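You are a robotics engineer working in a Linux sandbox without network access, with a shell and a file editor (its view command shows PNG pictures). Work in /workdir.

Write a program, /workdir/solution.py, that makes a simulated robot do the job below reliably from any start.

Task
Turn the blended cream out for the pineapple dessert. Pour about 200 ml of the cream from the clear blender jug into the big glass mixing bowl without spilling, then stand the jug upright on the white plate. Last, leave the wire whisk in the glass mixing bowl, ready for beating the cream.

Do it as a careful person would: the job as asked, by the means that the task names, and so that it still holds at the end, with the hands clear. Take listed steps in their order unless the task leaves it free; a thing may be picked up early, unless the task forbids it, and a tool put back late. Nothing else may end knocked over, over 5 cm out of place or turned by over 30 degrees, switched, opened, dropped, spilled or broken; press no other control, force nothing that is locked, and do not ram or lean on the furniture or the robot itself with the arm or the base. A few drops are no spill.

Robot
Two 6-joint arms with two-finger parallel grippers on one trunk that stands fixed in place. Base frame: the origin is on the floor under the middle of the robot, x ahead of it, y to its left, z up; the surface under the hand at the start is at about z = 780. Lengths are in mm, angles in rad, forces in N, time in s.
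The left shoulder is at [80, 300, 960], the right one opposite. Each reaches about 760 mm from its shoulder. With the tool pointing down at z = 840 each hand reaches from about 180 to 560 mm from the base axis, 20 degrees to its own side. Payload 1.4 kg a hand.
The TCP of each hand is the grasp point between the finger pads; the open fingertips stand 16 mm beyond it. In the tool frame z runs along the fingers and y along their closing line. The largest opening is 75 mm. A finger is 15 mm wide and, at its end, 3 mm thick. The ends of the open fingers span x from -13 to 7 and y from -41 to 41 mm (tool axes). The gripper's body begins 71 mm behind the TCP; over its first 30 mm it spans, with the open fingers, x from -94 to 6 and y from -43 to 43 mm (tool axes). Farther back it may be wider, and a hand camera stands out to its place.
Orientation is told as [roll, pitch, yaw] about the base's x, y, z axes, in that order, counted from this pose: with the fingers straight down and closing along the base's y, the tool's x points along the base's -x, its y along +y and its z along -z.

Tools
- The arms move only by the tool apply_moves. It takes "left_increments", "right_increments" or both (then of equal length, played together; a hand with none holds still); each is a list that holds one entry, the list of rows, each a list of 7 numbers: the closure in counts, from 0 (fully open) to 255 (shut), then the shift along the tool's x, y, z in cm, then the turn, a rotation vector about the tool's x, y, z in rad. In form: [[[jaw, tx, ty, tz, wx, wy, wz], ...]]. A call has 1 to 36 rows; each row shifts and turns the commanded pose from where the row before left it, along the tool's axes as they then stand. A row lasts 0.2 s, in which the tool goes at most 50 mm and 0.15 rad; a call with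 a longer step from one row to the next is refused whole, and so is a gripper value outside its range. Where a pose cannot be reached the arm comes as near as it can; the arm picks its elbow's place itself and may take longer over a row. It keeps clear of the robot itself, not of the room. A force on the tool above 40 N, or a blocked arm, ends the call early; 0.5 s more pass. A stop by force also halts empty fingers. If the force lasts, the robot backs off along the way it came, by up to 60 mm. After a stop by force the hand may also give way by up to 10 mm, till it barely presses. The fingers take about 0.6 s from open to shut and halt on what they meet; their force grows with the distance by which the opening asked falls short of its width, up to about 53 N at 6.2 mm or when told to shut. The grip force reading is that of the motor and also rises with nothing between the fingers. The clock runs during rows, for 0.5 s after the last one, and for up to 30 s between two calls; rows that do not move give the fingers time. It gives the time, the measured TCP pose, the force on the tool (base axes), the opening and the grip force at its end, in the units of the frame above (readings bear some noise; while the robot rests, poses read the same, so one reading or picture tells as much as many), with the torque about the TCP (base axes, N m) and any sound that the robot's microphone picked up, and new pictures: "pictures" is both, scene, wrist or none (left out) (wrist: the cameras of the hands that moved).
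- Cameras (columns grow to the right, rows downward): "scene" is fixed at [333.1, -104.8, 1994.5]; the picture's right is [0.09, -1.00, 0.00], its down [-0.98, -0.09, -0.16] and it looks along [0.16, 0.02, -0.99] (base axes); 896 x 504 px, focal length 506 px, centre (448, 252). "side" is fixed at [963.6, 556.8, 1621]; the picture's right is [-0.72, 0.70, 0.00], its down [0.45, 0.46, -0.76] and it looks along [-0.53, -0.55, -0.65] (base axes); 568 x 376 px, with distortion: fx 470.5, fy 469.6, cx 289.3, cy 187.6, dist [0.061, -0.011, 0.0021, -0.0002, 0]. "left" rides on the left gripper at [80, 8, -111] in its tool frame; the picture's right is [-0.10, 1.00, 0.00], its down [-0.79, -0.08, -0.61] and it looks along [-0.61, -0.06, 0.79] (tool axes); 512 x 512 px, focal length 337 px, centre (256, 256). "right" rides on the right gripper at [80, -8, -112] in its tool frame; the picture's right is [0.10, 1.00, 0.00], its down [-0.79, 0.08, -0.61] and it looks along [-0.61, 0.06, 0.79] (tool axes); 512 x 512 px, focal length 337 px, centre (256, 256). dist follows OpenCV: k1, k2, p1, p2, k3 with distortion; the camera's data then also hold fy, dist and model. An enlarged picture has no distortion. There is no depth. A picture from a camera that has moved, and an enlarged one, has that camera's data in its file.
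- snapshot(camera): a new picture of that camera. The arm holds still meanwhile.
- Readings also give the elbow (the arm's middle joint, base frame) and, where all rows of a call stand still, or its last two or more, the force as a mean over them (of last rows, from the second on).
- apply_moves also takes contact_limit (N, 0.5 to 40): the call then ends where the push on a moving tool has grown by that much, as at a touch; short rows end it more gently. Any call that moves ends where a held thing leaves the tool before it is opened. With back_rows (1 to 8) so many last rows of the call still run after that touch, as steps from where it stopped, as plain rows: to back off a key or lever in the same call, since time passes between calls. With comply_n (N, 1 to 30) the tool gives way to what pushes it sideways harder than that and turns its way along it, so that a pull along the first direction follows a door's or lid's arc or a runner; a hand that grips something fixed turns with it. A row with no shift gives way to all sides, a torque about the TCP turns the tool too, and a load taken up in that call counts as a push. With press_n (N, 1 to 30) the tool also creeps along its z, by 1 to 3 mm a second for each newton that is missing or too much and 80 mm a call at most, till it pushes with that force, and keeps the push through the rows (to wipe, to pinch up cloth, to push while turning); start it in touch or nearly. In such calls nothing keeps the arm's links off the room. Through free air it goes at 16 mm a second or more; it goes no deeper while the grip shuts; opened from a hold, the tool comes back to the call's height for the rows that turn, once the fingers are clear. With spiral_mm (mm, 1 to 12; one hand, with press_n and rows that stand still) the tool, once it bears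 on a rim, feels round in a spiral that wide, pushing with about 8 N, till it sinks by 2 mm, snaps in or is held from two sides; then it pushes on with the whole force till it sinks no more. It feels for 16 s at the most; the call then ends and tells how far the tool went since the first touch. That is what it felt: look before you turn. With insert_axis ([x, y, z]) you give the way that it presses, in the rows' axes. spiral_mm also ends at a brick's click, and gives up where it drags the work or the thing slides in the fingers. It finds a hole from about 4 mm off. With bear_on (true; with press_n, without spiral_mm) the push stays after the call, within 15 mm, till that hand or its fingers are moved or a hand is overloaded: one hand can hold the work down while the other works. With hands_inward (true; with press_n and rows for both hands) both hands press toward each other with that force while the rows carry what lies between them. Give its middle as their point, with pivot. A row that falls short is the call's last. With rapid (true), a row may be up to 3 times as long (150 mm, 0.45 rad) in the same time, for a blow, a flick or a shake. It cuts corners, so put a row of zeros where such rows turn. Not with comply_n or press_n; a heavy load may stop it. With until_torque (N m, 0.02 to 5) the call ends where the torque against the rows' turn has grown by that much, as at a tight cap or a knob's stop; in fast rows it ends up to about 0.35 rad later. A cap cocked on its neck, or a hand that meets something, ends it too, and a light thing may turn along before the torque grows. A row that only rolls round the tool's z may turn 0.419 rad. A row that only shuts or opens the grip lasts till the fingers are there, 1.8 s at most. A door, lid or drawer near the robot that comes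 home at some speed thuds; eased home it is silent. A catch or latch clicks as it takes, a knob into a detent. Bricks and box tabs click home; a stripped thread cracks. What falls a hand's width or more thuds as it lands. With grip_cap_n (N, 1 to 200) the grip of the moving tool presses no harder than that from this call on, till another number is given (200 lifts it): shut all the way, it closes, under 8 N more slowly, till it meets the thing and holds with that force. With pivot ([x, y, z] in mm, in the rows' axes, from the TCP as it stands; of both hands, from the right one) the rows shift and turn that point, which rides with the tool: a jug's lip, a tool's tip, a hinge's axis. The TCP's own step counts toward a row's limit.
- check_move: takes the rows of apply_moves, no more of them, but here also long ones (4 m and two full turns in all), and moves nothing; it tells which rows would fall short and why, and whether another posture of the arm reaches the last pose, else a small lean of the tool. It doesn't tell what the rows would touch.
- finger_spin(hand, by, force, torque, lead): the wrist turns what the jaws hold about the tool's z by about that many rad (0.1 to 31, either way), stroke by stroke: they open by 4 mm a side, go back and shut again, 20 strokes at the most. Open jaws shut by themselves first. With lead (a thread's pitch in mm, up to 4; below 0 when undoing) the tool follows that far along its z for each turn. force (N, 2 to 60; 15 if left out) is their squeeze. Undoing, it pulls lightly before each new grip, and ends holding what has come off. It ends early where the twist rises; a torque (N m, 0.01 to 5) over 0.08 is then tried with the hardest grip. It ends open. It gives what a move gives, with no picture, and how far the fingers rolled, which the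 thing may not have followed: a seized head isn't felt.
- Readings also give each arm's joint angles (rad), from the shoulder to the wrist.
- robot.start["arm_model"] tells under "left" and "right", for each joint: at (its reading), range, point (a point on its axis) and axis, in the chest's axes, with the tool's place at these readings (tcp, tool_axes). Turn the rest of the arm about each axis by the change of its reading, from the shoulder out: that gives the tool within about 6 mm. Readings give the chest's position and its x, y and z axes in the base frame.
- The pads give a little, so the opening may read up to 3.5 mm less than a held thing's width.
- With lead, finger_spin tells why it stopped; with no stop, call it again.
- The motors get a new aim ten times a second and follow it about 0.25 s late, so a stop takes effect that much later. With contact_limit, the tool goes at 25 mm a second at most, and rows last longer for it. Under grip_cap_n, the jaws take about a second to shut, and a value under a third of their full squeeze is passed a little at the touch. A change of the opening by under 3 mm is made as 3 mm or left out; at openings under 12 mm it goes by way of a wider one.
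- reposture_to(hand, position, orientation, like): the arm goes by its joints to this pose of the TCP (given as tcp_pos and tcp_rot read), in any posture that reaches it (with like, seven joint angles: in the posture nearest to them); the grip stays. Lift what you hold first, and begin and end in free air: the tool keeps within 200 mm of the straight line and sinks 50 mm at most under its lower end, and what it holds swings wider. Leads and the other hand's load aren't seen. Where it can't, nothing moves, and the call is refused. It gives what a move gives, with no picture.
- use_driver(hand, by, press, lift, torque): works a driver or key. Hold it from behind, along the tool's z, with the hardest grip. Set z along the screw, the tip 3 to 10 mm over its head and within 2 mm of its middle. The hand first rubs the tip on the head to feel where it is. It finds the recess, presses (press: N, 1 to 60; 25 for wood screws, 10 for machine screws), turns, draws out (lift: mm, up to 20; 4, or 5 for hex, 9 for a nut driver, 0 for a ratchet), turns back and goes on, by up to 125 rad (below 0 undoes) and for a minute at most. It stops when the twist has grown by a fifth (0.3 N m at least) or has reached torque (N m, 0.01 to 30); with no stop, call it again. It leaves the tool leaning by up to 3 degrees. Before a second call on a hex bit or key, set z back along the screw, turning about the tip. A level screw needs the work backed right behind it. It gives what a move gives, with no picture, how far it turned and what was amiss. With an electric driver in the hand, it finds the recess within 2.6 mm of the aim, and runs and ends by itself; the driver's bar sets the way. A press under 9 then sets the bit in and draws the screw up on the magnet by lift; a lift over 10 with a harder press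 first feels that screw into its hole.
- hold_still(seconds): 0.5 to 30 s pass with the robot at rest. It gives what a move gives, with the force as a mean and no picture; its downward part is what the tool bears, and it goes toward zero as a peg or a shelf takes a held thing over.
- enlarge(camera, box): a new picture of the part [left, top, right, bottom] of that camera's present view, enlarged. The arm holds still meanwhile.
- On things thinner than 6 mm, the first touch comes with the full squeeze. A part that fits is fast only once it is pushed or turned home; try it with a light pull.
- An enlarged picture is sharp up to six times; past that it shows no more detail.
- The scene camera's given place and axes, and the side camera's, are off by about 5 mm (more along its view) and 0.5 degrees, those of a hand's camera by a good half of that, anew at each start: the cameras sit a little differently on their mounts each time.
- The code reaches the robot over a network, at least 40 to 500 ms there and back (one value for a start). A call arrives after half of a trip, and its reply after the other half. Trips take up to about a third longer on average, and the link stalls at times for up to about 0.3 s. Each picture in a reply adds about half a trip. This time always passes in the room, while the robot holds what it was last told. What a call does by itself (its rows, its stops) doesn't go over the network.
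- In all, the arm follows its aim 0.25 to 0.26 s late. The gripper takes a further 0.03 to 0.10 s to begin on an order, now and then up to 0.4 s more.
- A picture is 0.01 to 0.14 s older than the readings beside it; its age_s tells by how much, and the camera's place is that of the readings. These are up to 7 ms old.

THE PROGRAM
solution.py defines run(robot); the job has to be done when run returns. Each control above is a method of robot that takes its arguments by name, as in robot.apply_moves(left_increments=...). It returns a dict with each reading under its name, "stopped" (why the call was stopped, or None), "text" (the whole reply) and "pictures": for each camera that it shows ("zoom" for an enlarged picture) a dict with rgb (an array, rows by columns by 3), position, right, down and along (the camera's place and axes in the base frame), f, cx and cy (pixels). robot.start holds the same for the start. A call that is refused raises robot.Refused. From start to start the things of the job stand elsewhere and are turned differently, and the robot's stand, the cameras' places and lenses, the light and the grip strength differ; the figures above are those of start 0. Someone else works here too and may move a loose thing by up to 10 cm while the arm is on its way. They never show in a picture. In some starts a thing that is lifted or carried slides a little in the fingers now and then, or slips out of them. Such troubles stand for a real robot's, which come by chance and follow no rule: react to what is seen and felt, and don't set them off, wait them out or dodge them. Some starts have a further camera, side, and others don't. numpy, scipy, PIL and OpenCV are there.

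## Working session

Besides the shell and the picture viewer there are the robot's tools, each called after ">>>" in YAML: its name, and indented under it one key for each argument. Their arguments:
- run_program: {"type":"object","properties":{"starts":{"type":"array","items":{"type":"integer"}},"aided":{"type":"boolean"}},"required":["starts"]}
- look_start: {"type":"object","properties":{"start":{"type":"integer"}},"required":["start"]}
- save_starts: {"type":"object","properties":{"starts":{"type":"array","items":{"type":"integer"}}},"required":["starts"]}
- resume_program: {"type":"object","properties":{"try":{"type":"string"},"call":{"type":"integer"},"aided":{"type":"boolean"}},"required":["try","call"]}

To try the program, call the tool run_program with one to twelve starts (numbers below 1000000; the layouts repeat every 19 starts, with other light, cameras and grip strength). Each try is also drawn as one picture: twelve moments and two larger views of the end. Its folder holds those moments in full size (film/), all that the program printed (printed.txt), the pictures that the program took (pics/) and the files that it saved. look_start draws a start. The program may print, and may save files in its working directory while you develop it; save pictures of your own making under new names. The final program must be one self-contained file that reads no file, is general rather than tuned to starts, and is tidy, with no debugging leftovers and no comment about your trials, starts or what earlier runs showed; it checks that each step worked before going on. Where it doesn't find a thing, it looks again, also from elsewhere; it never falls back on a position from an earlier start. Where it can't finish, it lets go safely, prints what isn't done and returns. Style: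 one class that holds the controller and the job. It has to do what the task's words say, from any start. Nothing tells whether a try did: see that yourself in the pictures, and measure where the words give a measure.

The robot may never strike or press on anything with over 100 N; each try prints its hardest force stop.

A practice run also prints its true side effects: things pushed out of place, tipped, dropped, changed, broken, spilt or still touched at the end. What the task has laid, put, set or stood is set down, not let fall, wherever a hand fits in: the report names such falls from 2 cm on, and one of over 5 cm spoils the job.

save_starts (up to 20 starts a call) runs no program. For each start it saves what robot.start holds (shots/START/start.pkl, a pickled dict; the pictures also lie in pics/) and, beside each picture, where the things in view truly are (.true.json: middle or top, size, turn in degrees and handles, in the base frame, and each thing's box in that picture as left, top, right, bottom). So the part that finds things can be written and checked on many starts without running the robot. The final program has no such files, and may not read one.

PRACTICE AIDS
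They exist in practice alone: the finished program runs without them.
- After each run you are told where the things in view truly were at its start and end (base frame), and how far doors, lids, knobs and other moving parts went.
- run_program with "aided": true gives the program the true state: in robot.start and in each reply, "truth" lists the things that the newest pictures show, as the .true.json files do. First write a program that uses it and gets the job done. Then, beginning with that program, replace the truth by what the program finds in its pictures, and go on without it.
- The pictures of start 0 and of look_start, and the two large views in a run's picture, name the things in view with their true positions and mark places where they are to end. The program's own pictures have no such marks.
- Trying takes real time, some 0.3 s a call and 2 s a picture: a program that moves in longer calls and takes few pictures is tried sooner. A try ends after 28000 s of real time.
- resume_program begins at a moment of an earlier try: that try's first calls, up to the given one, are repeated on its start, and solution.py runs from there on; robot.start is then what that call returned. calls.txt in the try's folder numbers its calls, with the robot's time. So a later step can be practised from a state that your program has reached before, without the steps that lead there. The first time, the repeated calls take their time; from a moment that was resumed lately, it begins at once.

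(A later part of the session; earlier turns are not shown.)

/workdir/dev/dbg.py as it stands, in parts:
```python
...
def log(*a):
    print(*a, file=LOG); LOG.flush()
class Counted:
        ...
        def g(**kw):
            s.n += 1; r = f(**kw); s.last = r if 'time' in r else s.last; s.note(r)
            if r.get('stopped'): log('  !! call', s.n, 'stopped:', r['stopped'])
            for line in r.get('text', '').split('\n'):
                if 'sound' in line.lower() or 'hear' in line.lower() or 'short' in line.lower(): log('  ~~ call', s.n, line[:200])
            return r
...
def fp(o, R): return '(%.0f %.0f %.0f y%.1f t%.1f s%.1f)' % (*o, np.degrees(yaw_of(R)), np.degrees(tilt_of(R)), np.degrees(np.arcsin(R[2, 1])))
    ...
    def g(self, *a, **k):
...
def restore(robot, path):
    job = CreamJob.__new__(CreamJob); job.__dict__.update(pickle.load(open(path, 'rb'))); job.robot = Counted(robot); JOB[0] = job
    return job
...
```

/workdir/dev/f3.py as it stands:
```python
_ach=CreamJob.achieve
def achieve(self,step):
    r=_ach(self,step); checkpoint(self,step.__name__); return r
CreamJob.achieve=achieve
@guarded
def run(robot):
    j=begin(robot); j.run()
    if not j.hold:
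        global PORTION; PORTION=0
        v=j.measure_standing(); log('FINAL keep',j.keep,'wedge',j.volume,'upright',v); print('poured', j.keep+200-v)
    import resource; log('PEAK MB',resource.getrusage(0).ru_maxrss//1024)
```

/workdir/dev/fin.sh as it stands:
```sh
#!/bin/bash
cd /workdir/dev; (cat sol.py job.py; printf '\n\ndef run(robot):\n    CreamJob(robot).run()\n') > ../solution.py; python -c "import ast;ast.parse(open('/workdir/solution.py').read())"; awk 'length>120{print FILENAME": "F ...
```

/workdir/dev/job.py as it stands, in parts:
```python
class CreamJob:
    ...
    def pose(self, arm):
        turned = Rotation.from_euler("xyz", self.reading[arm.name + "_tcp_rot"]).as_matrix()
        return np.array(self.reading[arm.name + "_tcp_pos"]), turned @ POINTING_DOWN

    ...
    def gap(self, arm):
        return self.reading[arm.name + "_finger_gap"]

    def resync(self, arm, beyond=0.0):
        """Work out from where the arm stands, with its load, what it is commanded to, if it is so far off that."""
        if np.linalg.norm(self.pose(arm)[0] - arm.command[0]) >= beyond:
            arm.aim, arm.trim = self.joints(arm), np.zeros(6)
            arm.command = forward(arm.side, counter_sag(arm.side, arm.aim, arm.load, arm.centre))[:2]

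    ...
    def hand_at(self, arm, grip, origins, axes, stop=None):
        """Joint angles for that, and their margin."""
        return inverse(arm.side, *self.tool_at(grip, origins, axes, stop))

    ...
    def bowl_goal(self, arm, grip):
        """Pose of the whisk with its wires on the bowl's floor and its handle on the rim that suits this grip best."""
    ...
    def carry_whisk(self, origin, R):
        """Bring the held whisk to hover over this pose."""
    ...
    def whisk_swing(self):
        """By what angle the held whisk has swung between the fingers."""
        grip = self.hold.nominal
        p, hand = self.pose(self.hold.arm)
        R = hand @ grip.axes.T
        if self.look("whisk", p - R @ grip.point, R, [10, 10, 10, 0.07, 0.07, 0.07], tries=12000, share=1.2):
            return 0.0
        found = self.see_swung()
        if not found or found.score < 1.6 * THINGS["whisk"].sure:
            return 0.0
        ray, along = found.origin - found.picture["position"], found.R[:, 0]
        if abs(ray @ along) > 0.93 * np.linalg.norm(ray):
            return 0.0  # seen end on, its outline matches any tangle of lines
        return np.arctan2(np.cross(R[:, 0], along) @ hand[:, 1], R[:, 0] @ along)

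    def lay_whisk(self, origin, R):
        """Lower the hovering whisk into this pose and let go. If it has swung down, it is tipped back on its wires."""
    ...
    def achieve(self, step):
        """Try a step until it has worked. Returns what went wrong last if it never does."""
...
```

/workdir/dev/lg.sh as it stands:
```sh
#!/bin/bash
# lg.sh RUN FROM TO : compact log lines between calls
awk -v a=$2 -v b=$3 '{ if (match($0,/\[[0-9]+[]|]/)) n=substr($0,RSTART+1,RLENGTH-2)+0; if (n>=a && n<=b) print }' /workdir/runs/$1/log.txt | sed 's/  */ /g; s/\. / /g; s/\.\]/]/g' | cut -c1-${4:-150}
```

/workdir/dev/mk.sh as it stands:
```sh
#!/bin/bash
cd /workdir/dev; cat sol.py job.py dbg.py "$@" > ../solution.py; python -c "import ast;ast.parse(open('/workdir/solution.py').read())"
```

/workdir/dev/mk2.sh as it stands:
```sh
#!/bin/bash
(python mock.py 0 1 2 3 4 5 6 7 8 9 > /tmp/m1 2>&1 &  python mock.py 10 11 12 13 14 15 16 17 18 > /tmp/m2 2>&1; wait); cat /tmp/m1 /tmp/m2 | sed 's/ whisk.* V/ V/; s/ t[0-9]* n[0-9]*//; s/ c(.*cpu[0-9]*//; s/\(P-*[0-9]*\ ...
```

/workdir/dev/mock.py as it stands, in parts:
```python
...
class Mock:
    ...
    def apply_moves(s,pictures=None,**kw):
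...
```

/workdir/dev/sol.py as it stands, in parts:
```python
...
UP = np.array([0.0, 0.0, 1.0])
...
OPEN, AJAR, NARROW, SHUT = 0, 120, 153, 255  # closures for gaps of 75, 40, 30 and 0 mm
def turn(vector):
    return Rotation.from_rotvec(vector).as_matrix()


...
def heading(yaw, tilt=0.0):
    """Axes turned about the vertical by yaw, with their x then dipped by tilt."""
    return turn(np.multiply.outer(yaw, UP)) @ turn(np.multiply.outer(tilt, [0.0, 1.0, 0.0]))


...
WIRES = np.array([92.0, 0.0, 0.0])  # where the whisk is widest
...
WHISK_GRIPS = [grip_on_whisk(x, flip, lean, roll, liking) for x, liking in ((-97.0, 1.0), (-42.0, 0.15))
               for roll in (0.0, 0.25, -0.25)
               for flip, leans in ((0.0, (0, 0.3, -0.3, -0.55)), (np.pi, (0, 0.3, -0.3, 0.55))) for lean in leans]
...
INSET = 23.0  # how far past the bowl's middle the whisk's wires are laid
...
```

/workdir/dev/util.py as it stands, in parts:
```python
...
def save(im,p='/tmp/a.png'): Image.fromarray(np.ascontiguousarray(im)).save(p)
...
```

View /tmp/a.png

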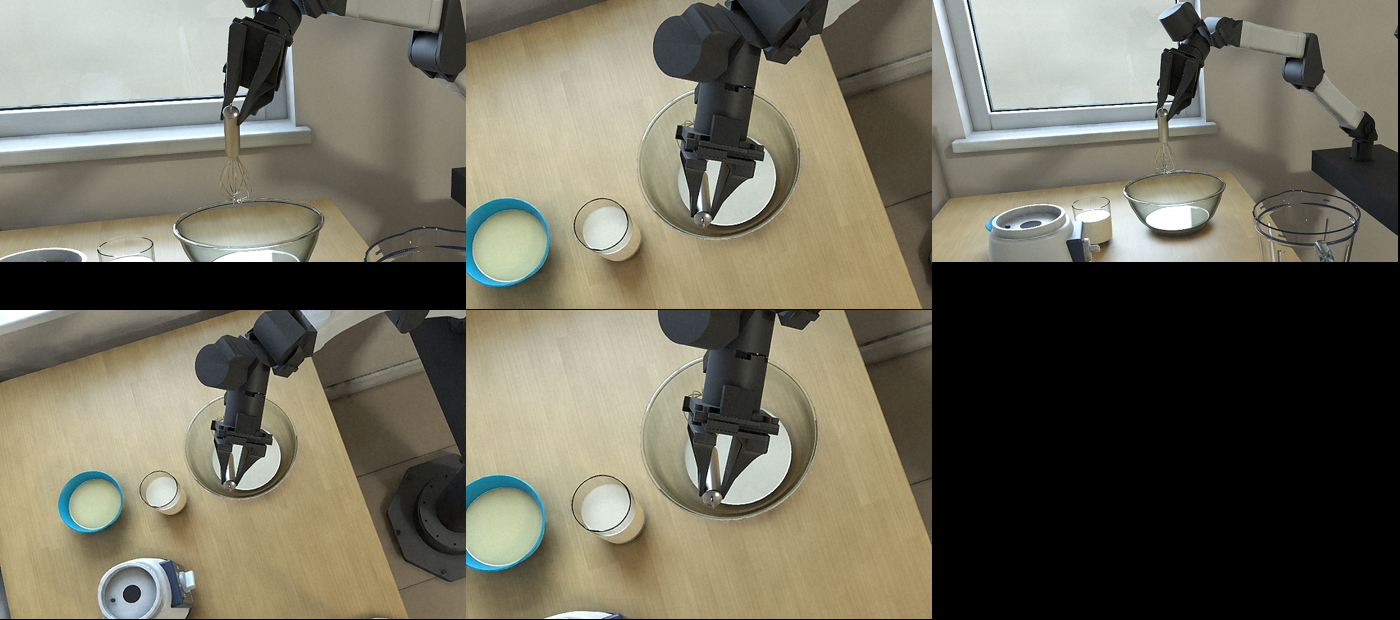

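```bash
cd /workdir/dev; sed -i 's/found.score < 1.6 \* THINGS\["whisk"\].sure/found.score < 1.2 * THINGS["whisk"].sure/' job.py; cat > f7.py <<'E'
@guarded
def run(robot):
    global VERBOSE; VERBOSE=True
    j=restore(robot,'/workdir/runs/073_start4001/ck_place_jug.pkl')
    j.reading=robot.start
    arm=j.arms['right']; g=WHISK_GRIPS[7]
    arm.jaw=SHUT; j.resync(arm)
    j.hold=SimpleNamespace(arm=arm,nominal=g,goal_for=j.bowl_goal,standing=False,loose=False,home=j.seen.pop('whisk',None))
    Rn=j.pose(arm)[1]@g.axes.T; yaw=np.arctan2(Rn[1,0],Rn[0,0])
    rolls=np.arange(-.9,1,.15); axes=heading(yaw,.47)@turn(np.outer(rolls,[1.,0,0]))
    R=axes[np.abs((axes@g.axes)[:,2,1]).argmin()]
    o=j.seen['bowl'][0]+INSET*heading(yaw)[:,0]+42*UP-R@WIRES
    log(fp(o,Rn),fp(o,R), j.hand_at(arm,g,o,R)[1])
    j.lay_whisk(o,R)
    log(j.achieve(j.place_whisk))
E
./mk.sh f7.py
```

```text
(no output)
```

>>> resume_program:
  try: "073_start4001"
  call: 247

```text
start 4001: the program ran to its end; ended at 545 s after 16 calls; force stops 0; side effects: none; picture: runs/075_start4001/film.png
truly, at the start (base frame, mm): blender jug middle [680.0, 70.0, 891.0], turned 175.0 degrees; glass mixing bowl middle [620.0, -170.0, 830.0], turned -90.0 degrees; side plate middle [494.0, 347.0, 790.0], turned -74.0 degrees; whisk middle [460.0, 20.0, 807.0], turned -90.0 degrees; teaspoon middle [792.0, 274.0, 834.0], turned -75.0 degrees; small black cup middle [798.0, 245.0, 808.0], turned -90.0 degrees; drinking glass middle [808.0, -140.0, 826.0], turned -90.0 degrees
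truly, at the end (base frame, mm): blender jug middle [501.0, 364.0, 897.0], turned -98.0 degrees; glass mixing bowl middle [620.0, -175.0, 830.0], turned -90.0 degrees; side plate middle [494.0, 347.0, 790.0], turned -74.0 degrees; whisk middle [617.0, -221.0, 872.0], turned 81.0 degrees
truly, parts that move: blender speed dial turns from 0 (shut) to 135 (open) degrees: 0 at the start, 0 to 0 on the way, 0 at the end; pulse button slides from 0 (shut) to 3 (open) mm: -0 at the start, -0 to -0 on the way, -0 at the end
```

```bash
cd /workdir/dev; ./lg.sh 075_start4001 0 100 150 | head -30
```

```text
(618 -236 864 y117.7 t40.3 s-33.6) (618 -236 864 y92.5 t26.9 s0.0) -0.5019853978255147
[0|507s] lay_whisk [617.68, -235.62, 863.67] <3x3>
 [0|507s] whisk_swing
 [1] fit whisk side (685 -228 1016 y126.9 t47.1 s-37.7) 0.500 d [17 9 -9] [-8.1 1.3 2.7]
 whisk_swing -> 0.00
 [2] right at [ 603 -323 931] err [61 10 -6] [ 3.4 -18.2 -0.4] lag 4 gap 19.8 F [3.1, 0.5, -1.2]
 [3] right at [ 608 -323 915] err [52 7 28] [ 2 -17.9 -0.2] lag 33 gap 19.8 F [-1.5, -0.3, 5.9]
 [3|519s] let_go right WHISK_GRIPS7
 [4] right at [ 606 -324 917] err [-0 -0 2] [-0.1 -0.1 -0.3] lag 6 gap 19.8 F [-4.1, -1.8, -0.7]
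 [5] right at [ 605 -324 912] err [-1 0 -3] [-0.1 0.4 -0.2] lag 6 gap 29.9 F [-1.0, 0.2, -0.3]
 [6] right at [ 605 -324 912] err [-1 0 -2] [-0.1 0.4 -0.2] lag 6 gap 29.9 F [-1.6, -1.1, -0.7]
 [7] right at [ 605 -324 911] err [-1 -0 -4] [-0.1 0.4 -0.2] lag 8 gap 40.0 F [5.1, 2.2, -1.1]
 [8] right at [ 611 -308 918] err [16 -1 -5] [ 1 -4.4 -0.9] lag 9 gap 40.0 F [-1.8, -0.6, -1.8]
 [9] right at [ 614 -280 929] err [35 5 -3] [ 2.2 -8.3 0.4] lag 8 gap 40.0 F [-2.2, -0.6, -0.3]
 [10] right at [ 610 -233 944] err [58 18 -2] [ 3.9 -9.5 5.2] lag 8 gap 40.0 F [7.1, 2.7, 0.5]
 [11] right at [ 609 -223 961] err [ 72 24 -13] [ 4.6 -11.5 6.2] lag 13 gap 40.0 F [4.1, 1.1, 0.0]
 [12] right at [ 278 -298 1142] err [-0 2 -7] [-0 -0.3 -0.7] lag 7 gap 40.0 F [1.5, 1.7, 2.5]
[12|539s] place_whisk
 [12|539s] in_bowl
 [13] fit bowl side (615 -176 781 y1.1 t-0.2 s0.2) 0.261 d [0 1 1] [ 0.2 -0.2 -0 ]
 [13|539s] scan bowl side [615.11, -176.65, 780.0] 120 120
 [14] fit bowl side (615 -174 784 y-0.0 t0.1 s0.7) 0.251 d [0 2 4] [ 0.7 0.1 -0 ]
 scan -> (615 -174 784 y-0.0 t0.1 s0.7) 0.251
 [15] fit bowl side (615 -176 780 y-0.0 t0.3 s0.3) 0.254 d [-0 -2 -0] [ 0.3 0.3 -0 ]
 [16] fit whisk side (616 -231 863 y78.1 t25.9 s10.2) 0.631 d [ 2 -55 -2] [-26.9 6.1 73.5]
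 in_bowl -> True
None
```

```bash
cd /workdir/dev; cat > f7.py <<'E'
@guarded
def run(robot):
    global VERBOSE; VERBOSE=True
    j=restore(robot,'/workdir/runs/073_start4001/ck_place_jug.pkl')
    j.reading=robot.start
    arm=j.arms['right']; g=WHISK_GRIPS[7]
    arm.jaw=SHUT; j.resync(arm)
    j.hold=SimpleNamespace(arm=arm,nominal=g,goal_for=j.bowl_goal,standing=False,loose=False,home=j.seen.pop('whisk',None))
    goal=j.bowl_goal(arm,g); j.carry_whisk(*goal)
    for cap in (6,4,3,2.2,1.6,1):
        robot.apply_moves(right_increments=[[[255,0,0,0,0,0,0]]*8],grip_cap_n=cap,pictures='none')
        j.reading=robot.apply_moves(right_increments=[[[255,0,0,0,0,0,0]]*6],grip_cap_n=200,pictures='none')
        s=j.whisk_swing(); log('cap',cap,s,j.gap(arm))
        if abs(s)>.75 or j.gap(arm)<12: break
    j.lay_whisk(*goal)
    log(j.achieve(j.place_whisk))
E
./mk.sh f7.py
```

```text
(no output)
```

>>> resume_program:
  try: "073_start4001"
  call: 247

```text
start 4001: the program ran to its end; ended at 663 s after 65 calls; force stops 0; side effects: none; picture: runs/076_start4001/film.png
truly, at the start (base frame, mm): blender jug middle [680.0, 70.0, 891.0], turned 175.0 degrees; glass mixing bowl middle [620.0, -170.0, 830.0], turned -90.0 degrees; side plate middle [494.0, 347.0, 790.0], turned -74.0 degrees; whisk middle [460.0, 20.0, 807.0], turned -90.0 degrees; teaspoon middle [792.0, 274.0, 834.0], turned -75.0 degrees; small black cup middle [798.0, 245.0, 808.0], turned -90.0 degrees; drinking glass middle [808.0, -140.0, 826.0], turned -90.0 degrees
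truly, at the end (base frame, mm): blender jug middle [501.0, 364.0, 897.0], turned -98.0 degrees; glass mixing bowl middle [620.0, -175.0, 830.0], turned -90.0 degrees; side plate middle [494.0, 347.0, 790.0], turned -74.0 degrees; whisk middle [634.0, -125.0, 870.0], turned -97.0 degrees
truly, parts that move: blender speed dial turns from 0 (shut) to 135 (open) degrees: 0 at the start, 0 to 0 on the way, 0 at the end; pulse button slides from 0 (shut) to 3 (open) mm: -0 at the start, -0 to -0 on the way, -0 at the end; jug safety pin slides from 0 (shut) to 5 (open) mm: -0 at the start, -0 to -0 on the way, -0 at the end
```

```bash
cd /workdir/dev; ./lg.sh 076_start4001 0 100 130 | grep -v "\] see_swung\|\] whisk_swing\|see_swung ->\|whisk_swing ->" | head -56; python - <<'E'
import glob
from PIL import Image
fs=sorted(glob.glob('/workdir/runs/076_start4001/pics/*.png'))[-7:-1]
ims=[Image.open(f).convert('RGB') for f in fs]
for i in ims: i.thumbnail((466,466))
W=Image.new('RGB',(1400,620))
for k,i in enumerate(ims): W.paste(i,(466*(k%3),310*(k//3)))
W.save('/tmp/a.png')
E
```

```text
[0|507s] carry_whisk [625.36, -118.52, 863.67] <3x3>
 [1] right at [ 684 -316 1264] err [-2 -3 -4] [-0.1 0.1 -0.9] lag 6 gap 19.8 F [-7.6, 0.2, -5.6]
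 [2] right at [ 643 -44 1088] err [ 4 -6 -1] [-0 -0.1 -1.7] lag 8 gap 19.8 F [-5.5, -1.5, -3.0]
 [3] fit whisk scene (631 -121 1033 y-105.5 t22.2 s23.3) 0.228 d [ 1 -2 -10] [ 0.1 -4.3 6.7]
 [4] fit whisk side (631 -133 1035 y-113.5 t35.4 s20.5) 0.205 d [11 3 -5] [ 0.9 6.1 -1 ]
 [7] fit whisk scene (643 -175 1083 y-102.8 t10.7 s34.6) 0.441 d [-6 1 2] [ 1.4 -1 0.2]
cap 6 0.0 19.8
 [8] fit whisk scene (634 -113 1011 y-105.0 t22.9 s23.4) 0.209 d [ -2 -5 -21] [ 0.6 -2.8 7.4]
 [9] fit whisk side (637 -123 1019 y-109.2 t24.5 s15.7) 0.185 d [ 3 3 -12] [-4.7 -3 0.5]
 [12] fit whisk scene (644 -157 1084 y-101.7 t10.3 s28.7) 0.372 d [ 2 1 -1] [-0.2 -0.6 -0.2]
cap 4 0.0 19.8
 [13] fit whisk scene (629 -125 1037 y-101.3 t15.4 s24.4) 0.238 d [2 0 0] [ 0.2 -9.2 10.5]
 [14] fit whisk side (647 -112 1032 y-107.2 t28.7 s29.9) 0.192 d [-10 10 -16] [6.5 2.1 8.3]
 [17] fit whisk side (653 -87 1026 y175.0 t96.8 s31.0) 0.351 d [ 3 -2 -1] [-0.9 -0.2 -2.2]
cap 3 0.0 19.8
 [18] fit whisk scene (628 -131 1037 y-101.3 t15.1 s24.8) 0.255 d [ 5 5 10] [ 1.2 -9 10.8]
 [19] fit whisk side (620 -129 1036 y-108.1 t35.6 s23.3) 0.184 d [ 4 -4 12] [1.3 8.8 4.7]
 [22] fit whisk scene (645 -157 1085 y-101.6 t11.0 s30.2) 0.376 d [1 2 1] [-4.2 -0.4 -0.1]
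cap 2.2 0.0 19.8
 [23] fit whisk scene (627 -124 1040 y-103.9 t15.9 s33.0) 0.293 d [-5 3 11] [ 9.9 -8.5 11.7]
cap 1.6 0.0 19.8
 [24] fit whisk scene (628 -129 1025 y-103.8 t22.7 s27.2) 0.157 d [7 2 1] [ 4.2 -2 10 ]
 [25] fit whisk side (648 -119 1030 y-109.2 t28.0 s18.0) 0.170 d [-8 17 -8] [-2.1 0.9 1.4]
 [28] fit whisk scene (661 -126 949 y129.8 t114.8 s21.2) 0.398 d [ 1 -1 0] [1.7 0.6 0.1]
cap 1 -0.5724825955358765 19.8
[28|517s] lay_whisk [625.36, -118.52, 863.67] <3x3>
 [29] fit whisk scene (629 -121 1027 y-103.9 t22.5 s27.3) 0.170 d [-1 1 -1] [ 4.3 -2.2 9.9]
 [30] fit whisk side (647 -121 1030 y-109.3 t26.5 s20.0) 0.168 d [-6 17 -7] [-0.3 -0.5 2.3]
 [33] fit whisk scene (663 -108 955 y-153.4 t76.8 s30.8) 0.361 d [-6 -8 -4] [-2.8 -0.8 0.9]
 [34] right at [ 650 -44 1214] err [ 6 -3 -18] [-0.2 1.7 -0.7] lag 19 gap 19.8 F [-6.3, -2.7, -7.2]
 [35] right at [ 602 -102 1146] err [ 5 -1 -13] [-0.5 0.6 -1.3] lag 14 gap 19.8 F [2.3, 0.5, 0.5]
 [36] right at [ 607 -96 1004] err [ 9 5 25] [ 1.2 -5.4 0.4] lag 27 gap 19.8 F [-1.3, 1.0, 3.2]
 [37] right at [617 -77 990] err [ 9 5 25] [ 1.6 -5.5 0.9] lag 27 gap 19.8 F [-4.4, -0.6, 1.8]
 [38] right at [628 -59 976] err [10 5 27] [ 1.6 -5.7 1 ] lag 29 gap 19.8 F [-8.4, 0.1, 1.7]
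 [39] right at [639 -43 958] err [10 7 27] [ 1.6 -5.8 1 ] lag 30 gap 19.8 F [-4.3, 0.5, 1.9]
 [40] right at [644 -27 924] err [ 5 11 23] [ 1.4 -3.8 1.7] lag 46 gap 19.8 F [-5.9, 1.2, 3.2]
 [40|640s] let_go right WHISK_GRIPS7
 [41] right at [646 -26 925] err [2 1 1] [ 0.1 0.1 -0 ] lag 23 gap 19.8 F [-10.9, -0.5, -0.1]
 [42] right at [646 -29 922] err [ 2 -1 -2] [-0 0.6 -0.6] lag 20 gap 29.9 F [-3.3, 0.2, 2.0]
 [43] right at [646 -29 922] err [ 2 -2 -2] [-0 0.6 -0.6] lag 20 gap 29.9 F [-1.5, -0.5, 1.7]
 [44] right at [643 -31 911] err [ -0 -4 -13] [-0.8 2.4 -1 ] lag 9 gap 40.0 F [-4.8, -1.0, 0.8]
 [45] right at [643 -47 924] err [ 8 -1 -8] [-0.4 0 -1.2] lag 12 gap 40.0 F [12.1, 3.4, -1.5]
 [46] right at [632 -70 935] err [ 8 -1 -9] [-0.3 -0.1 -1.2] lag 12 gap 40.0 F [10.6, 2.9, -1.3]
 [47] right at [ 614 -111 955] err [ 9 -0 -8] [-0.2 -0.6 -1.1] lag 12 gap 40.0 F [8.6, 1.3, -1.3]
 [48] right at [ 607 -120 983] err [ 6 -1 -14] [-0.4 0.4 -1.2] lag 15 gap 40.0 F [-0.1, 0.5, -2.3]
 [49] right at [ 282 -297 1142] err [ 4 3 -6] [ 0.2 -1.2 -0.2] lag 8 gap 40.0 F [2.0, 2.5, 1.7]
[49|657s] place_whisk
 [49|657s] in_bowl
 [50] fit bowl side (615 -176 781 y0.4 t0.1 s0.4) 0.258 d [-0 1 1] [ 0.4 0.1 -0.7]
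 [50|657s] scan bowl side [615.11, -176.65, 780.0] 120 120
 [51] fit bowl side (615 -175 783 y-0.0 t-0.0 s0.5) 0.260 d [0 2 3] [ 0.5 -0 -0 ]
 scan -> (615 -175 783 y-0.0 t-0.0 s0.5) 0.260
 [52] fit bowl side (616 -176 780 y-0.0 t-0.3 s0.3) 0.260 d [ 1 -1 0] [ 0.3 -0.3 -0 ]
 [53] fit whisk side (630 -128 864 y-102.4 t31.2 s7.8) 0.520 d [13 48 7] [ 54.5 -4 -86.5]
 in_bowl -> True
None
```

View /tmp/a.png

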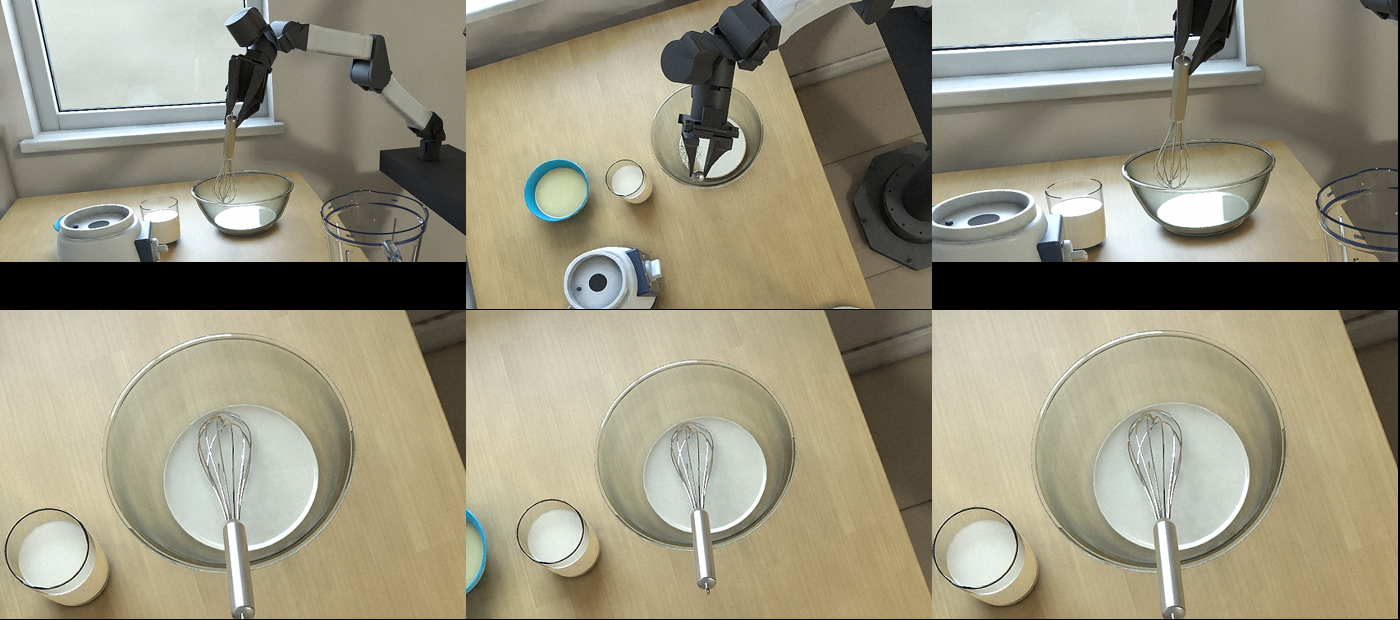

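```bash
cd /workdir/dev; ./mk2.sh | grep -v "V7"; cp sol.py sol_077.py; cp job.py job_077.py; ./mk.sh f3.py
```

```text
(no output)
```

>>> run_program:
  starts: [4008,4009,4010,4011,4012,4013,4014,4015,4016,4017,4018,4019]

```text
start 4008: the program ran to its end; ended at 410 s after 215 calls; force stops 0; side effects: none; picture: runs/077_start4008/film.png
truly, at the start (base frame, mm): blender jug middle [619.0, 36.0, 891.0], turned -22.0 degrees; glass mixing bowl middle [583.0, -223.0, 830.0], turned 2.0 degrees; side plate middle [485.0, 338.0, 790.0], turned 10.0 degrees; whisk middle [410.0, -30.0, 807.0], turned -90.0 degrees; teaspoon middle [742.0, 224.0, 834.0], turned -75.0 degrees; small black cup middle [748.0, 195.0, 808.0], turned -90.0 degrees; drinking glass middle [758.0, -190.0, 826.0], turned -90.0 degrees; filler cap middle [715.0, 500.0, 801.0], turned -70.0 degrees; blender lid middle [715.0, 500.0, 792.0], turned -70.0 degrees
truly, at the end (base frame, mm): blender jug middle [481.0, 351.0, 897.0], turned -102.0 degrees; glass mixing bowl middle [583.0, -223.0, 830.0], turned 2.0 degrees; side plate middle [485.0, 338.0, 790.0], turned 10.0 degrees; whisk middle [597.0, -173.0, 870.0], turned -110.0 degrees
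truly, parts that move: blender speed dial turns from 0 (shut) to 135 (open) degrees: 0 at the start, 0 to 0 on the way, 0 at the end; pulse button slides from 0 (shut) to 3 (open) mm: -0 at the start, -0 to -0 on the way, -0 at the end; jug safety pin slides from 0 (shut) to 5 (open) mm: -0 at the start, -0 to -0 on the way, -0 at the end
The cream is poured (about 199 ml), the jug stands on the plate and the whisk lies in the bowl.
poured 207.0

start 4009: the program ran to its end; ended at 422 s after 173 calls; force stops 0; side effects: none; picture: runs/077_start4009/film.png
truly, at the start (base frame, mm): blender jug middle [615.0, -49.0, 891.0], turned -38.0 degrees; glass mixing bowl middle [581.0, -351.0, 830.0], turned 175.0 degrees; side plate middle [468.0, 302.0, 790.0], turned 151.0 degrees; whisk middle [372.0, -78.0, 807.0], turned -91.0 degrees; filler cap middle [715.0, 450.0, 801.0], turned -70.0 degrees; blender lid middle [715.0, 450.0, 792.0], turned -70.0 degrees; drinking glass middle [758.0, -240.0, 826.0], turned -90.0 degrees; teaspoon middle [742.0, 174.0, 834.0], turned -75.0 degrees; small black cup middle [748.0, 145.0, 808.0], turned -90.0 degrees; blender speed dial middle [757.0, -41.0, 857.0], turned to 0.0 degrees (shut 0.0, open 135.0); pulse button middle [763.0, -46.0, 818.0], slid to -0.0 (shut 0.0, open 3.0)
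truly, at the end (base frame, mm): blender jug middle [441.0, 286.0, 897.0], turned 18.0 degrees; glass mixing bowl middle [581.0, -351.0, 830.0], turned 175.0 degrees; side plate middle [468.0, 302.0, 790.0], turned 151.0 degrees; whisk middle [590.0, -402.0, 869.0], turned 97.0 degrees
truly, parts that move: blender speed dial turns from 0 (shut) to 135 (open) degrees: 0 at the start, 0 to 0 on the way, 0 at the end; pulse button slides from 0 (shut) to 3 (open) mm: -0 at the start, -0 to -0 on the way, -0 at the end; jug safety pin slides from 0 (shut) to 5 (open) mm: -0 at the start, -0 to -0 on the way, -0 at the end
The cream is poured (about 198 ml), the jug stands on the plate and the whisk lies in the bowl.
poured 203.0

start 4010: the program ran to its end; ended at 380 s after 173 calls; force stops 0; side effects: none; picture: runs/077_start4010/film.png
truly, at the start (base frame, mm): blender jug middle [624.0, -42.0, 891.0], turned -5.0 degrees; glass mixing bowl middle [563.0, -398.0, 830.0], turned -176.0 degrees; side plate middle [494.0, 236.0, 790.0], turned -89.0 degrees; whisk middle [446.0, -65.0, 807.0], turned 89.0 degrees; filler cap middle [765.0, 450.0, 801.0], turned -70.0 degrees; blender lid middle [765.0, 450.0, 792.0], turned -70.0 degrees; drinking glass middle [808.0, -240.0, 826.0], turned -90.0 degrees; teaspoon middle [792.0, 174.0, 834.0], turned -75.0 degrees; small black cup middle [798.0, 145.0, 808.0], turned -90.0 degrees
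truly, at the end (base frame, mm): blender jug middle [471.0, 222.0, 897.0], turned 21.0 degrees; glass mixing bowl middle [563.0, -398.0, 830.0], turned -176.0 degrees; side plate middle [494.0, 236.0, 790.0], turned -89.0 degrees; whisk middle [544.0, -447.0, 867.0], turned 65.0 degrees
truly, parts that move: blender speed dial turns from 0 (shut) to 135 (open) degrees: 0 at the start, 0 to 0 on the way, 0 at the end; pulse button slides from 0 (shut) to 3 (open) mm: -0 at the start, -0 to -0 on the way, -0 at the end; jug safety pin slides from 0 (shut) to 5 (open) mm: -0 at the start, -0 to -0 on the way, -0 at the end
The cream is poured (about 196 ml), the jug stands on the plate and the whisk lies in the bowl.
poured 205.0

start 4011: the program ran to its end; ended at 492 s after 217 calls; force stops 0; side effects: none; picture: runs/077_start4011/film.png
truly, at the start (base frame, mm): blender jug middle [688.0, -39.0, 891.0], turned 9.0 degrees; glass mixing bowl middle [620.0, -270.0, 830.0], turned -90.0 degrees; side plate middle [570.0, 210.0, 790.0], turned -90.0 degrees; whisk middle [460.0, -80.0, 807.0], turned -90.0 degrees; filler cap middle [765.0, 450.0, 801.0], turned -70.0 degrees; blender lid middle [765.0, 450.0, 792.0], turned -70.0 degrees; drinking glass middle [808.0, -240.0, 826.0], turned -90.0 degrees; teaspoon middle [792.0, 174.0, 834.0], turned -75.0 degrees; small black cup middle [798.0, 145.0, 808.0], turned -90.0 degrees
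truly, at the end (base frame, mm): blender jug middle [544.0, 201.0, 897.0], turned 13.0 degrees; glass mixing bowl middle [620.0, -270.0, 830.0], turned -90.0 degrees; side plate middle [570.0, 210.0, 790.0], turned -90.0 degrees; whisk middle [625.0, -218.0, 870.0], turned -89.0 degrees
truly, parts that move: blender speed dial turns from 0 (shut) to 135 (open) degrees: 0 at the start, 0 to 0 on the way, 0 at the end; jug safety pin slides from 0 (shut) to 5 (open) mm: -0 at the start, -0 to -0 on the way, -0 at the end; pulse button slides from 0 (shut) to 3 (open) mm: -0 at the start, -0 to -0 on the way, -0 at the end
The cream is poured (about 202 ml), the jug stands on the plate and the whisk lies in the bowl.
poured 207.0

start 4012: the program ran to its end; ended at 420 s after 213 calls; force stops 0; side effects: none; picture: runs/077_start4012/film.png
truly, at the start (base frame, mm): blender jug middle [618.0, -21.0, 891.0], turned -1.0 degrees; glass mixing bowl middle [627.0, -265.0, 830.0], turned -2.0 degrees; side plate middle [533.0, 309.0, 790.0], turned -178.0 degrees; whisk middle [441.0, -139.0, 807.0], turned -98.0 degrees; drinking glass middle [808.0, -240.0, 826.0], turned -90.0 degrees; teaspoon middle [792.0, 174.0, 834.0], turned -75.0 degrees; small black cup middle [798.0, 145.0, 808.0], turned -90.0 degrees
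truly, at the end (base frame, mm): blender jug middle [548.0, 289.0, 897.0], turned 120.0 degrees; glass mixing bowl middle [627.0, -265.0, 830.0], turned -2.0 degrees; side plate middle [533.0, 309.0, 790.0], turned -178.0 degrees; whisk middle [641.0, -315.0, 869.0], turned 99.0 degrees
truly, parts that move: blender speed dial turns from 0 (shut) to 135 (open) degrees: 0 at the start, 0 to 0 on the way, 0 at the end; pulse button slides from 0 (shut) to 3 (open) mm: -0 at the start, -0 to -0 on the way, -0 at the end
The cream is poured (about 193 ml), the jug stands on the plate and the whisk lies in the bowl.
poured 192.0

start 4013: the program ran to its end; ended at 411 s after 196 calls; force stops 0; side effects: none; picture: runs/077_start4013/film.png
truly, at the start (base frame, mm): blender jug middle [624.0, -20.0, 891.0], turned 76.0 degrees; glass mixing bowl middle [550.0, -405.0, 830.0], turned 15.0 degrees; side plate middle [482.0, 248.0, 790.0], turned -104.0 degrees; whisk middle [410.0, -80.0, 807.0], turned -90.0 degrees; filler cap middle [715.0, 450.0, 801.0], turned -70.0 degrees; blender lid middle [715.0, 450.0, 792.0], turned -70.0 degrees; drinking glass middle [758.0, -240.0, 826.0], turned -90.0 degrees; teaspoon middle [742.0, 174.0, 834.0], turned -75.0 degrees; small black cup middle [748.0, 145.0, 808.0], turned -90.0 degrees; blender speed dial middle [757.0, -41.0, 857.0], turned to 0.0 degrees (shut 0.0, open 135.0); pulse button middle [763.0, -46.0, 818.0], slid to -0.0 (shut 0.0, open 3.0)
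truly, at the end (base frame, mm): blender jug middle [482.0, 225.0, 897.0], turned 82.0 degrees; glass mixing bowl middle [550.0, -405.0, 830.0], turned 15.0 degrees; side plate middle [482.0, 248.0, 790.0], turned -104.0 degrees; whisk middle [564.0, -354.0, 868.0], turned -106.0 degrees
truly, parts that move: blender speed dial turns from 0 (shut) to 135 (open) degrees: 0 at the start, 0 to 0 on the way, 0 at the end; pulse button slides from 0 (shut) to 3 (open) mm: -0 at the start, -0 to -0 on the way, -0 at the end
The cream is poured (about 201 ml), the jug stands on the plate and the whisk lies in the bowl.
poured 204.0

start 4014: the program ran to its end; ended at 471 s after 220 calls; force stops 0; side effects: none; picture: runs/077_start4014/film.png
truly, at the start (base frame, mm): blender jug middle [638.0, 4.0, 891.0], turned -79.0 degrees; glass mixing bowl middle [583.0, -256.0, 830.0], turned 177.0 degrees; side plate middle [457.0, 320.0, 790.0], turned -130.0 degrees; whisk middle [410.0, -30.0, 807.0], turned -90.0 degrees; teaspoon middle [742.0, 224.0, 834.0], turned -75.0 degrees; small black cup middle [748.0, 195.0, 808.0], turned -90.0 degrees; drinking glass middle [758.0, -190.0, 826.0], turned -90.0 degrees; filler cap middle [715.0, 500.0, 801.0], turned -70.0 degrees; blender lid middle [715.0, 500.0, 792.0], turned -70.0 degrees
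truly, at the end (base frame, mm): blender jug middle [468.0, 344.0, 897.0], turned -111.0 degrees; glass mixing bowl middle [583.0, -256.0, 830.0], turned 177.0 degrees; side plate middle [457.0, 320.0, 790.0], turned -130.0 degrees; whisk middle [604.0, -208.0, 869.0], turned -110.0 degrees
truly, parts that move: blender speed dial turns from 0 (shut) to 135 (open) degrees: 0 at the start, 0 to 0 on the way, 0 at the end; pulse button slides from 0 (shut) to 3 (open) mm: -0 at the start, -0 to -0 on the way, -0 at the end; kitchen scale tare button slides from 0 (shut) to 2 (open) mm: -0 at the start, -0 to -0 on the way, -0 at the end
The cream is poured (about 196 ml), the jug stands on the plate and the whisk lies in the bowl.
poured 195.0

start 4015: the program ran to its end; ended at 455 s after 210 calls; force stops 0; side effects: none; picture: runs/077_start4015/film.png
truly, at the start (base frame, mm): blender jug middle [590.0, -31.0, 891.0], turned -66.0 degrees; glass mixing bowl middle [530.0, -377.0, 830.0], turned 166.0 degrees; side plate middle [481.0, 249.0, 790.0], turned 165.0 degrees; whisk middle [410.0, -80.0, 807.0], turned -90.0 degrees; filler cap middle [715.0, 450.0, 801.0], turned -70.0 degrees; blender lid middle [715.0, 450.0, 792.0], turned -70.0 degrees; drinking glass middle [758.0, -240.0, 826.0], turned -90.0 degrees; teaspoon middle [742.0, 174.0, 834.0], turned -75.0 degrees; small black cup middle [748.0, 145.0, 808.0], turned -90.0 degrees; blender speed dial middle [757.0, -41.0, 857.0], turned to 0.0 degrees (shut 0.0, open 135.0)
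truly, at the end (base frame, mm): blender jug middle [462.0, 241.0, 897.0], turned 14.0 degrees; glass mixing bowl middle [530.0, -377.0, 830.0], turned 166.0 degrees; side plate middle [481.0, 249.0, 790.0], turned 165.0 degrees; whisk middle [549.0, -423.0, 871.0], turned 109.0 degrees
truly, parts that move: blender speed dial turns from 0 (shut) to 135 (open) degrees: 0 at the start, 0 to 0 on the way, 0 at the end; jug safety pin slides from 0 (shut) to 5 (open) mm: -0 at the start, -0 to -0 on the way, -0 at the end
The cream is poured (about 197 ml), the jug stands on the plate and the whisk lies in the bowl.
poured 195.0

start 4016: the program ran to its end; ended at 527 s after 263 calls; force stops 0; side effects: none; picture: runs/077_start4016/film.png
truly, at the start (base frame, mm): blender jug middle [649.0, 1.0, 891.0], turned -175.0 degrees; glass mixing bowl middle [629.0, -253.0, 830.0], turned 1.0 degrees; side plate middle [629.0, 239.0, 790.0], turned -169.0 degrees; whisk middle [445.0, -45.0, 807.0], turned 83.0 degrees; teaspoon middle [792.0, 224.0, 834.0], turned -75.0 degrees; small black cup middle [798.0, 195.0, 808.0], turned -90.0 degrees; filler cap middle [765.0, 500.0, 801.0], turned -70.0 degrees; blender lid middle [765.0, 500.0, 792.0], turned -70.0 degrees; drinking glass middle [808.0, -190.0, 826.0], turned -90.0 degrees
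truly, at the end (base frame, mm): blender jug middle [611.0, 223.0, 897.0], turned 36.0 degrees; glass mixing bowl middle [629.0, -253.0, 830.0], turned 1.0 degrees; side plate middle [629.0, 239.0, 790.0], turned -169.0 degrees; whisk middle [648.0, -305.0, 864.0], turned 106.0 degrees
truly, parts that move: blender speed dial turns from 0 (shut) to 135 (open) degrees: 0 at the start, 0 to 0 on the way, 0 at the end; pulse button slides from 0 (shut) to 3 (open) mm: -0 at the start, -0 to -0 on the way, -0 at the end
The cream is poured (about 194 ml), the jug stands on the plate and the whisk lies in the bowl.
poured 196.0

start 4017: the program ran to its end; ended at 454 s after 231 calls; force stops 0; side effects: none; picture: runs/077_start4017/film.png
truly, at the start (base frame, mm): blender jug middle [671.0, 76.0, 891.0], turned -19.0 degrees; glass mixing bowl middle [620.0, -170.0, 830.0], turned -90.0 degrees; side plate middle [502.0, 357.0, 790.0], turned 161.0 degrees; whisk middle [447.0, 8.0, 807.0], turned 83.0 degrees; teaspoon middle [792.0, 274.0, 834.0], turned -75.0 degrees; small black cup middle [798.0, 245.0, 808.0], turned -90.0 degrees; drinking glass middle [808.0, -140.0, 826.0], turned -90.0 degrees; filler cap middle [765.0, 550.0, 801.0], turned -70.0 degrees
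truly, at the end (base frame, mm): blender jug middle [512.0, 373.0, 897.0], turned -103.0 degrees; glass mixing bowl middle [620.0, -170.0, 830.0], turned -90.0 degrees; side plate middle [502.0, 357.0, 790.0], turned 161.0 degrees; whisk middle [613.0, -222.0, 867.0], turned 78.0 degrees
truly, parts that move: blender speed dial turns from 0 (shut) to 135 (open) degrees: 0 at the start, 0 to 0 on the way, 0 at the end; pulse button slides from 0 (shut) to 3 (open) mm: -0 at the start, -0 to -0 on the way, -0 at the end; jug safety pin slides from 0 (shut) to 5 (open) mm: -0 at the start, -0 to -0 on the way, -0 at the end
The cream is poured (about 199 ml), the jug stands on the plate and the whisk lies in the bowl.
poured 200.0

start 4018: the program ran to its end; ended at 435 s after 224 calls; force stops 0; side effects: none; picture: runs/077_start4018/film.png
truly, at the start (base frame, mm): blender jug middle [676.0, -22.0, 891.0], turned 100.0 degrees; glass mixing bowl middle [608.0, -345.0, 830.0], turned 85.0 degrees; side plate middle [518.0, 316.0, 790.0], turned 180.0 degrees; whisk middle [483.0, 53.0, 807.0], turned -106.0 degrees; teaspoon middle [792.0, 224.0, 834.0], turned -75.0 degrees; small black cup middle [798.0, 195.0, 808.0], turned -90.0 degrees; filler cap middle [765.0, 500.0, 801.0], turned -70.0 degrees; blender lid middle [765.0, 500.0, 792.0], turned -70.0 degrees; drinking glass middle [808.0, -190.0, 826.0], turned -90.0 degrees
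truly, at the end (base frame, mm): blender jug middle [534.0, 295.0, 897.0], turned 122.0 degrees; glass mixing bowl middle [608.0, -345.0, 830.0], turned 85.0 degrees; side plate middle [518.0, 316.0, 790.0], turned 180.0 degrees; whisk middle [624.0, -395.0, 868.0], turned 105.0 degrees
truly, parts that move: blender speed dial turns from 0 (shut) to 135 (open) degrees: 0 at the start, 0 to 0 on the way, 0 at the end; pulse button slides from 0 (shut) to 3 (open) mm: -0 at the start, -0 to -0 on the way, -0 at the end; jug safety pin slides from 0 (shut) to 5 (open) mm: -0 at the start, -0 to -0 on the way, -0 at the end
The cream is poured (about 213 ml), the jug stands on the plate and the whisk lies in the bowl.
poured 211.0

start 4019: the program ran to its end; ended at 396 s after 185 calls; force stops 0; side effects: none; picture: runs/077_start4019/film.png
truly, at the start (base frame, mm): blender jug middle [609.0, 102.0, 891.0], turned -100.0 degrees; glass mixing bowl middle [570.0, -170.0, 830.0], turned -90.0 degrees; side plate middle [459.0, 363.0, 790.0], turned -168.0 degrees; whisk middle [392.0, -41.0, 807.0], turned -90.0 degrees; teaspoon middle [742.0, 274.0, 834.0], turned -75.0 degrees; small black cup middle [748.0, 245.0, 808.0], turned -90.0 degrees; drinking glass middle [758.0, -140.0, 826.0], turned -90.0 degrees; filler cap middle [715.0, 550.0, 801.0], turned -70.0 degrees; blender lid middle [715.0, 550.0, 792.0], turned -70.0 degrees; blender speed dial middle [757.0, 59.0, 857.0], turned to 0.0 degrees (shut 0.0, open 135.0); pulse button middle [763.0, 54.0, 818.0], slid to -0.0 (shut 0.0, open 3.0)
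truly, at the end (base frame, mm): blender jug middle [472.0, 382.0, 897.0], turned -105.0 degrees; glass mixing bowl middle [570.0, -170.0, 830.0], turned -90.0 degrees; side plate middle [459.0, 363.0, 790.0], turned -168.0 degrees; whisk middle [593.0, -128.0, 873.0], turned -108.0 degrees
truly, parts that move: blender speed dial turns from 0 (shut) to 135 (open) degrees: 0 at the start, 0 to 0 on the way, 0 at the end; pulse button slides from 0 (shut) to 3 (open) mm: -0 at the start, -0 to -0 on the way, -0 at the end; jug safety pin slides from 0 (shut) to 5 (open) mm: -0 at the start, -0 to -0 on the way, -0 at the end
The cream is poured (about 201 ml), the jug stands on the plate and the whisk lies in the bowl.
poured 197.0
```

```bash
cd /workdir/dev; ./fin.sh; python sm.py 077 7; grep -h "whisk_swing ->" ../runs/077*/log.txt | sort | uniq -c; grep -h PEAK ../runs/077*/log.txt | sort -k3 -n | tail -1
```

```text
077_start4008 
  T40:rightH0 g15.2 C P P C L111 
  T127:leftH0 g15.8 g14.9 g15.5 C L155 SW L190
077_start4009 
  T40:rightH0 g15.6 g14.8 C P P C [106 s0.49 d2,-5,-17 r-7,-0,2] L115 L148
077_start4010 
  T40:rightH2 g14.7 g15.5 C g14.7 P P C L116 L148
077_start4011 
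  T40:leftH1 g15.8 g14.9 C <!! call 59 stopped: stopped in row 36 (left hand): the arm was blocked> g15.5 <!! RAISED the arm with the jug was stopped> C [61 s0.09 d8,-1,-11 r1,3,2] [62 s0.05 d-19,17,6 r2,-1,2] SW <!! RAISED the jug has slid or swung round in the fingers> SW C g14.9 SW SW L76 
  T90:rightH0 g15.5 C P P C [153 s0.45 d-1,-5,-29 r-1,1,1] g14.9 L161 L192
077_start4012 
  T40:leftPLAIN1 g15.4 C L58 
  T72:rightH1 C P C L118 
  T134:leftH1 C L159 L188
077_start4013 
  T40:rightH1 g14.6 C P P C g13.7 L110 <!! call 135 stopped: stopped in row 11 (right hand): the held thing le> L135 <!! RAISED the whisk has slipped out of the fingers> L171
077_start4014 
  T40:rightH0 g16.0 g14.8 C P P C L116 
  T132:leftH0 g16.0 C g15.2 L163 L195
077_start4015 
  T40:rightH2 g15.1 C g16.1 [56 s0.12 d-19,-30,-2 r-9,3,2] [57 s0.05 d-7,-15,-5 r-1,-0,-2] SW <!! RAISED the jug has slid or swung round in the fingers> C SW SW L68 
  T82:rightH2 g15.1 C P P C L152 L185
077_start4016 
  T40:leftRIM4 C g7.3 L61 
  T75:rightH1 g16.3 g15.8 g15.0 C [104 s0.39 d0,6,33 r2,-3,0] P P C L153 
  T169:leftH1 C L194 <!! RAISED the whisk has been moved> L238
077_start4017 
  T40:rightH2 g16.8 g16.2 g15.5 C P P C g14.7 L123 
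  T139:leftH2 g15.8 C g15.0 L175 L206
077_start4018 
  T40:rightH1 g16.0 g15.2 C [60 s0.36 d-13,-1,17 r-0,2,-8] P g14.5 P P C g13.8 L133 
  T149:leftH1 g14.8 C g14.2 L170 L199
077_start4019 
  T40:leftH0 g15.4 C [56 s0.25 d-27,27,14 r3,3,3] P P C g14.7 L114 <!! RAISED the whisk has been moved> SW L160
     12       whisk_swing -> 0.00
PEAK MB 279
```

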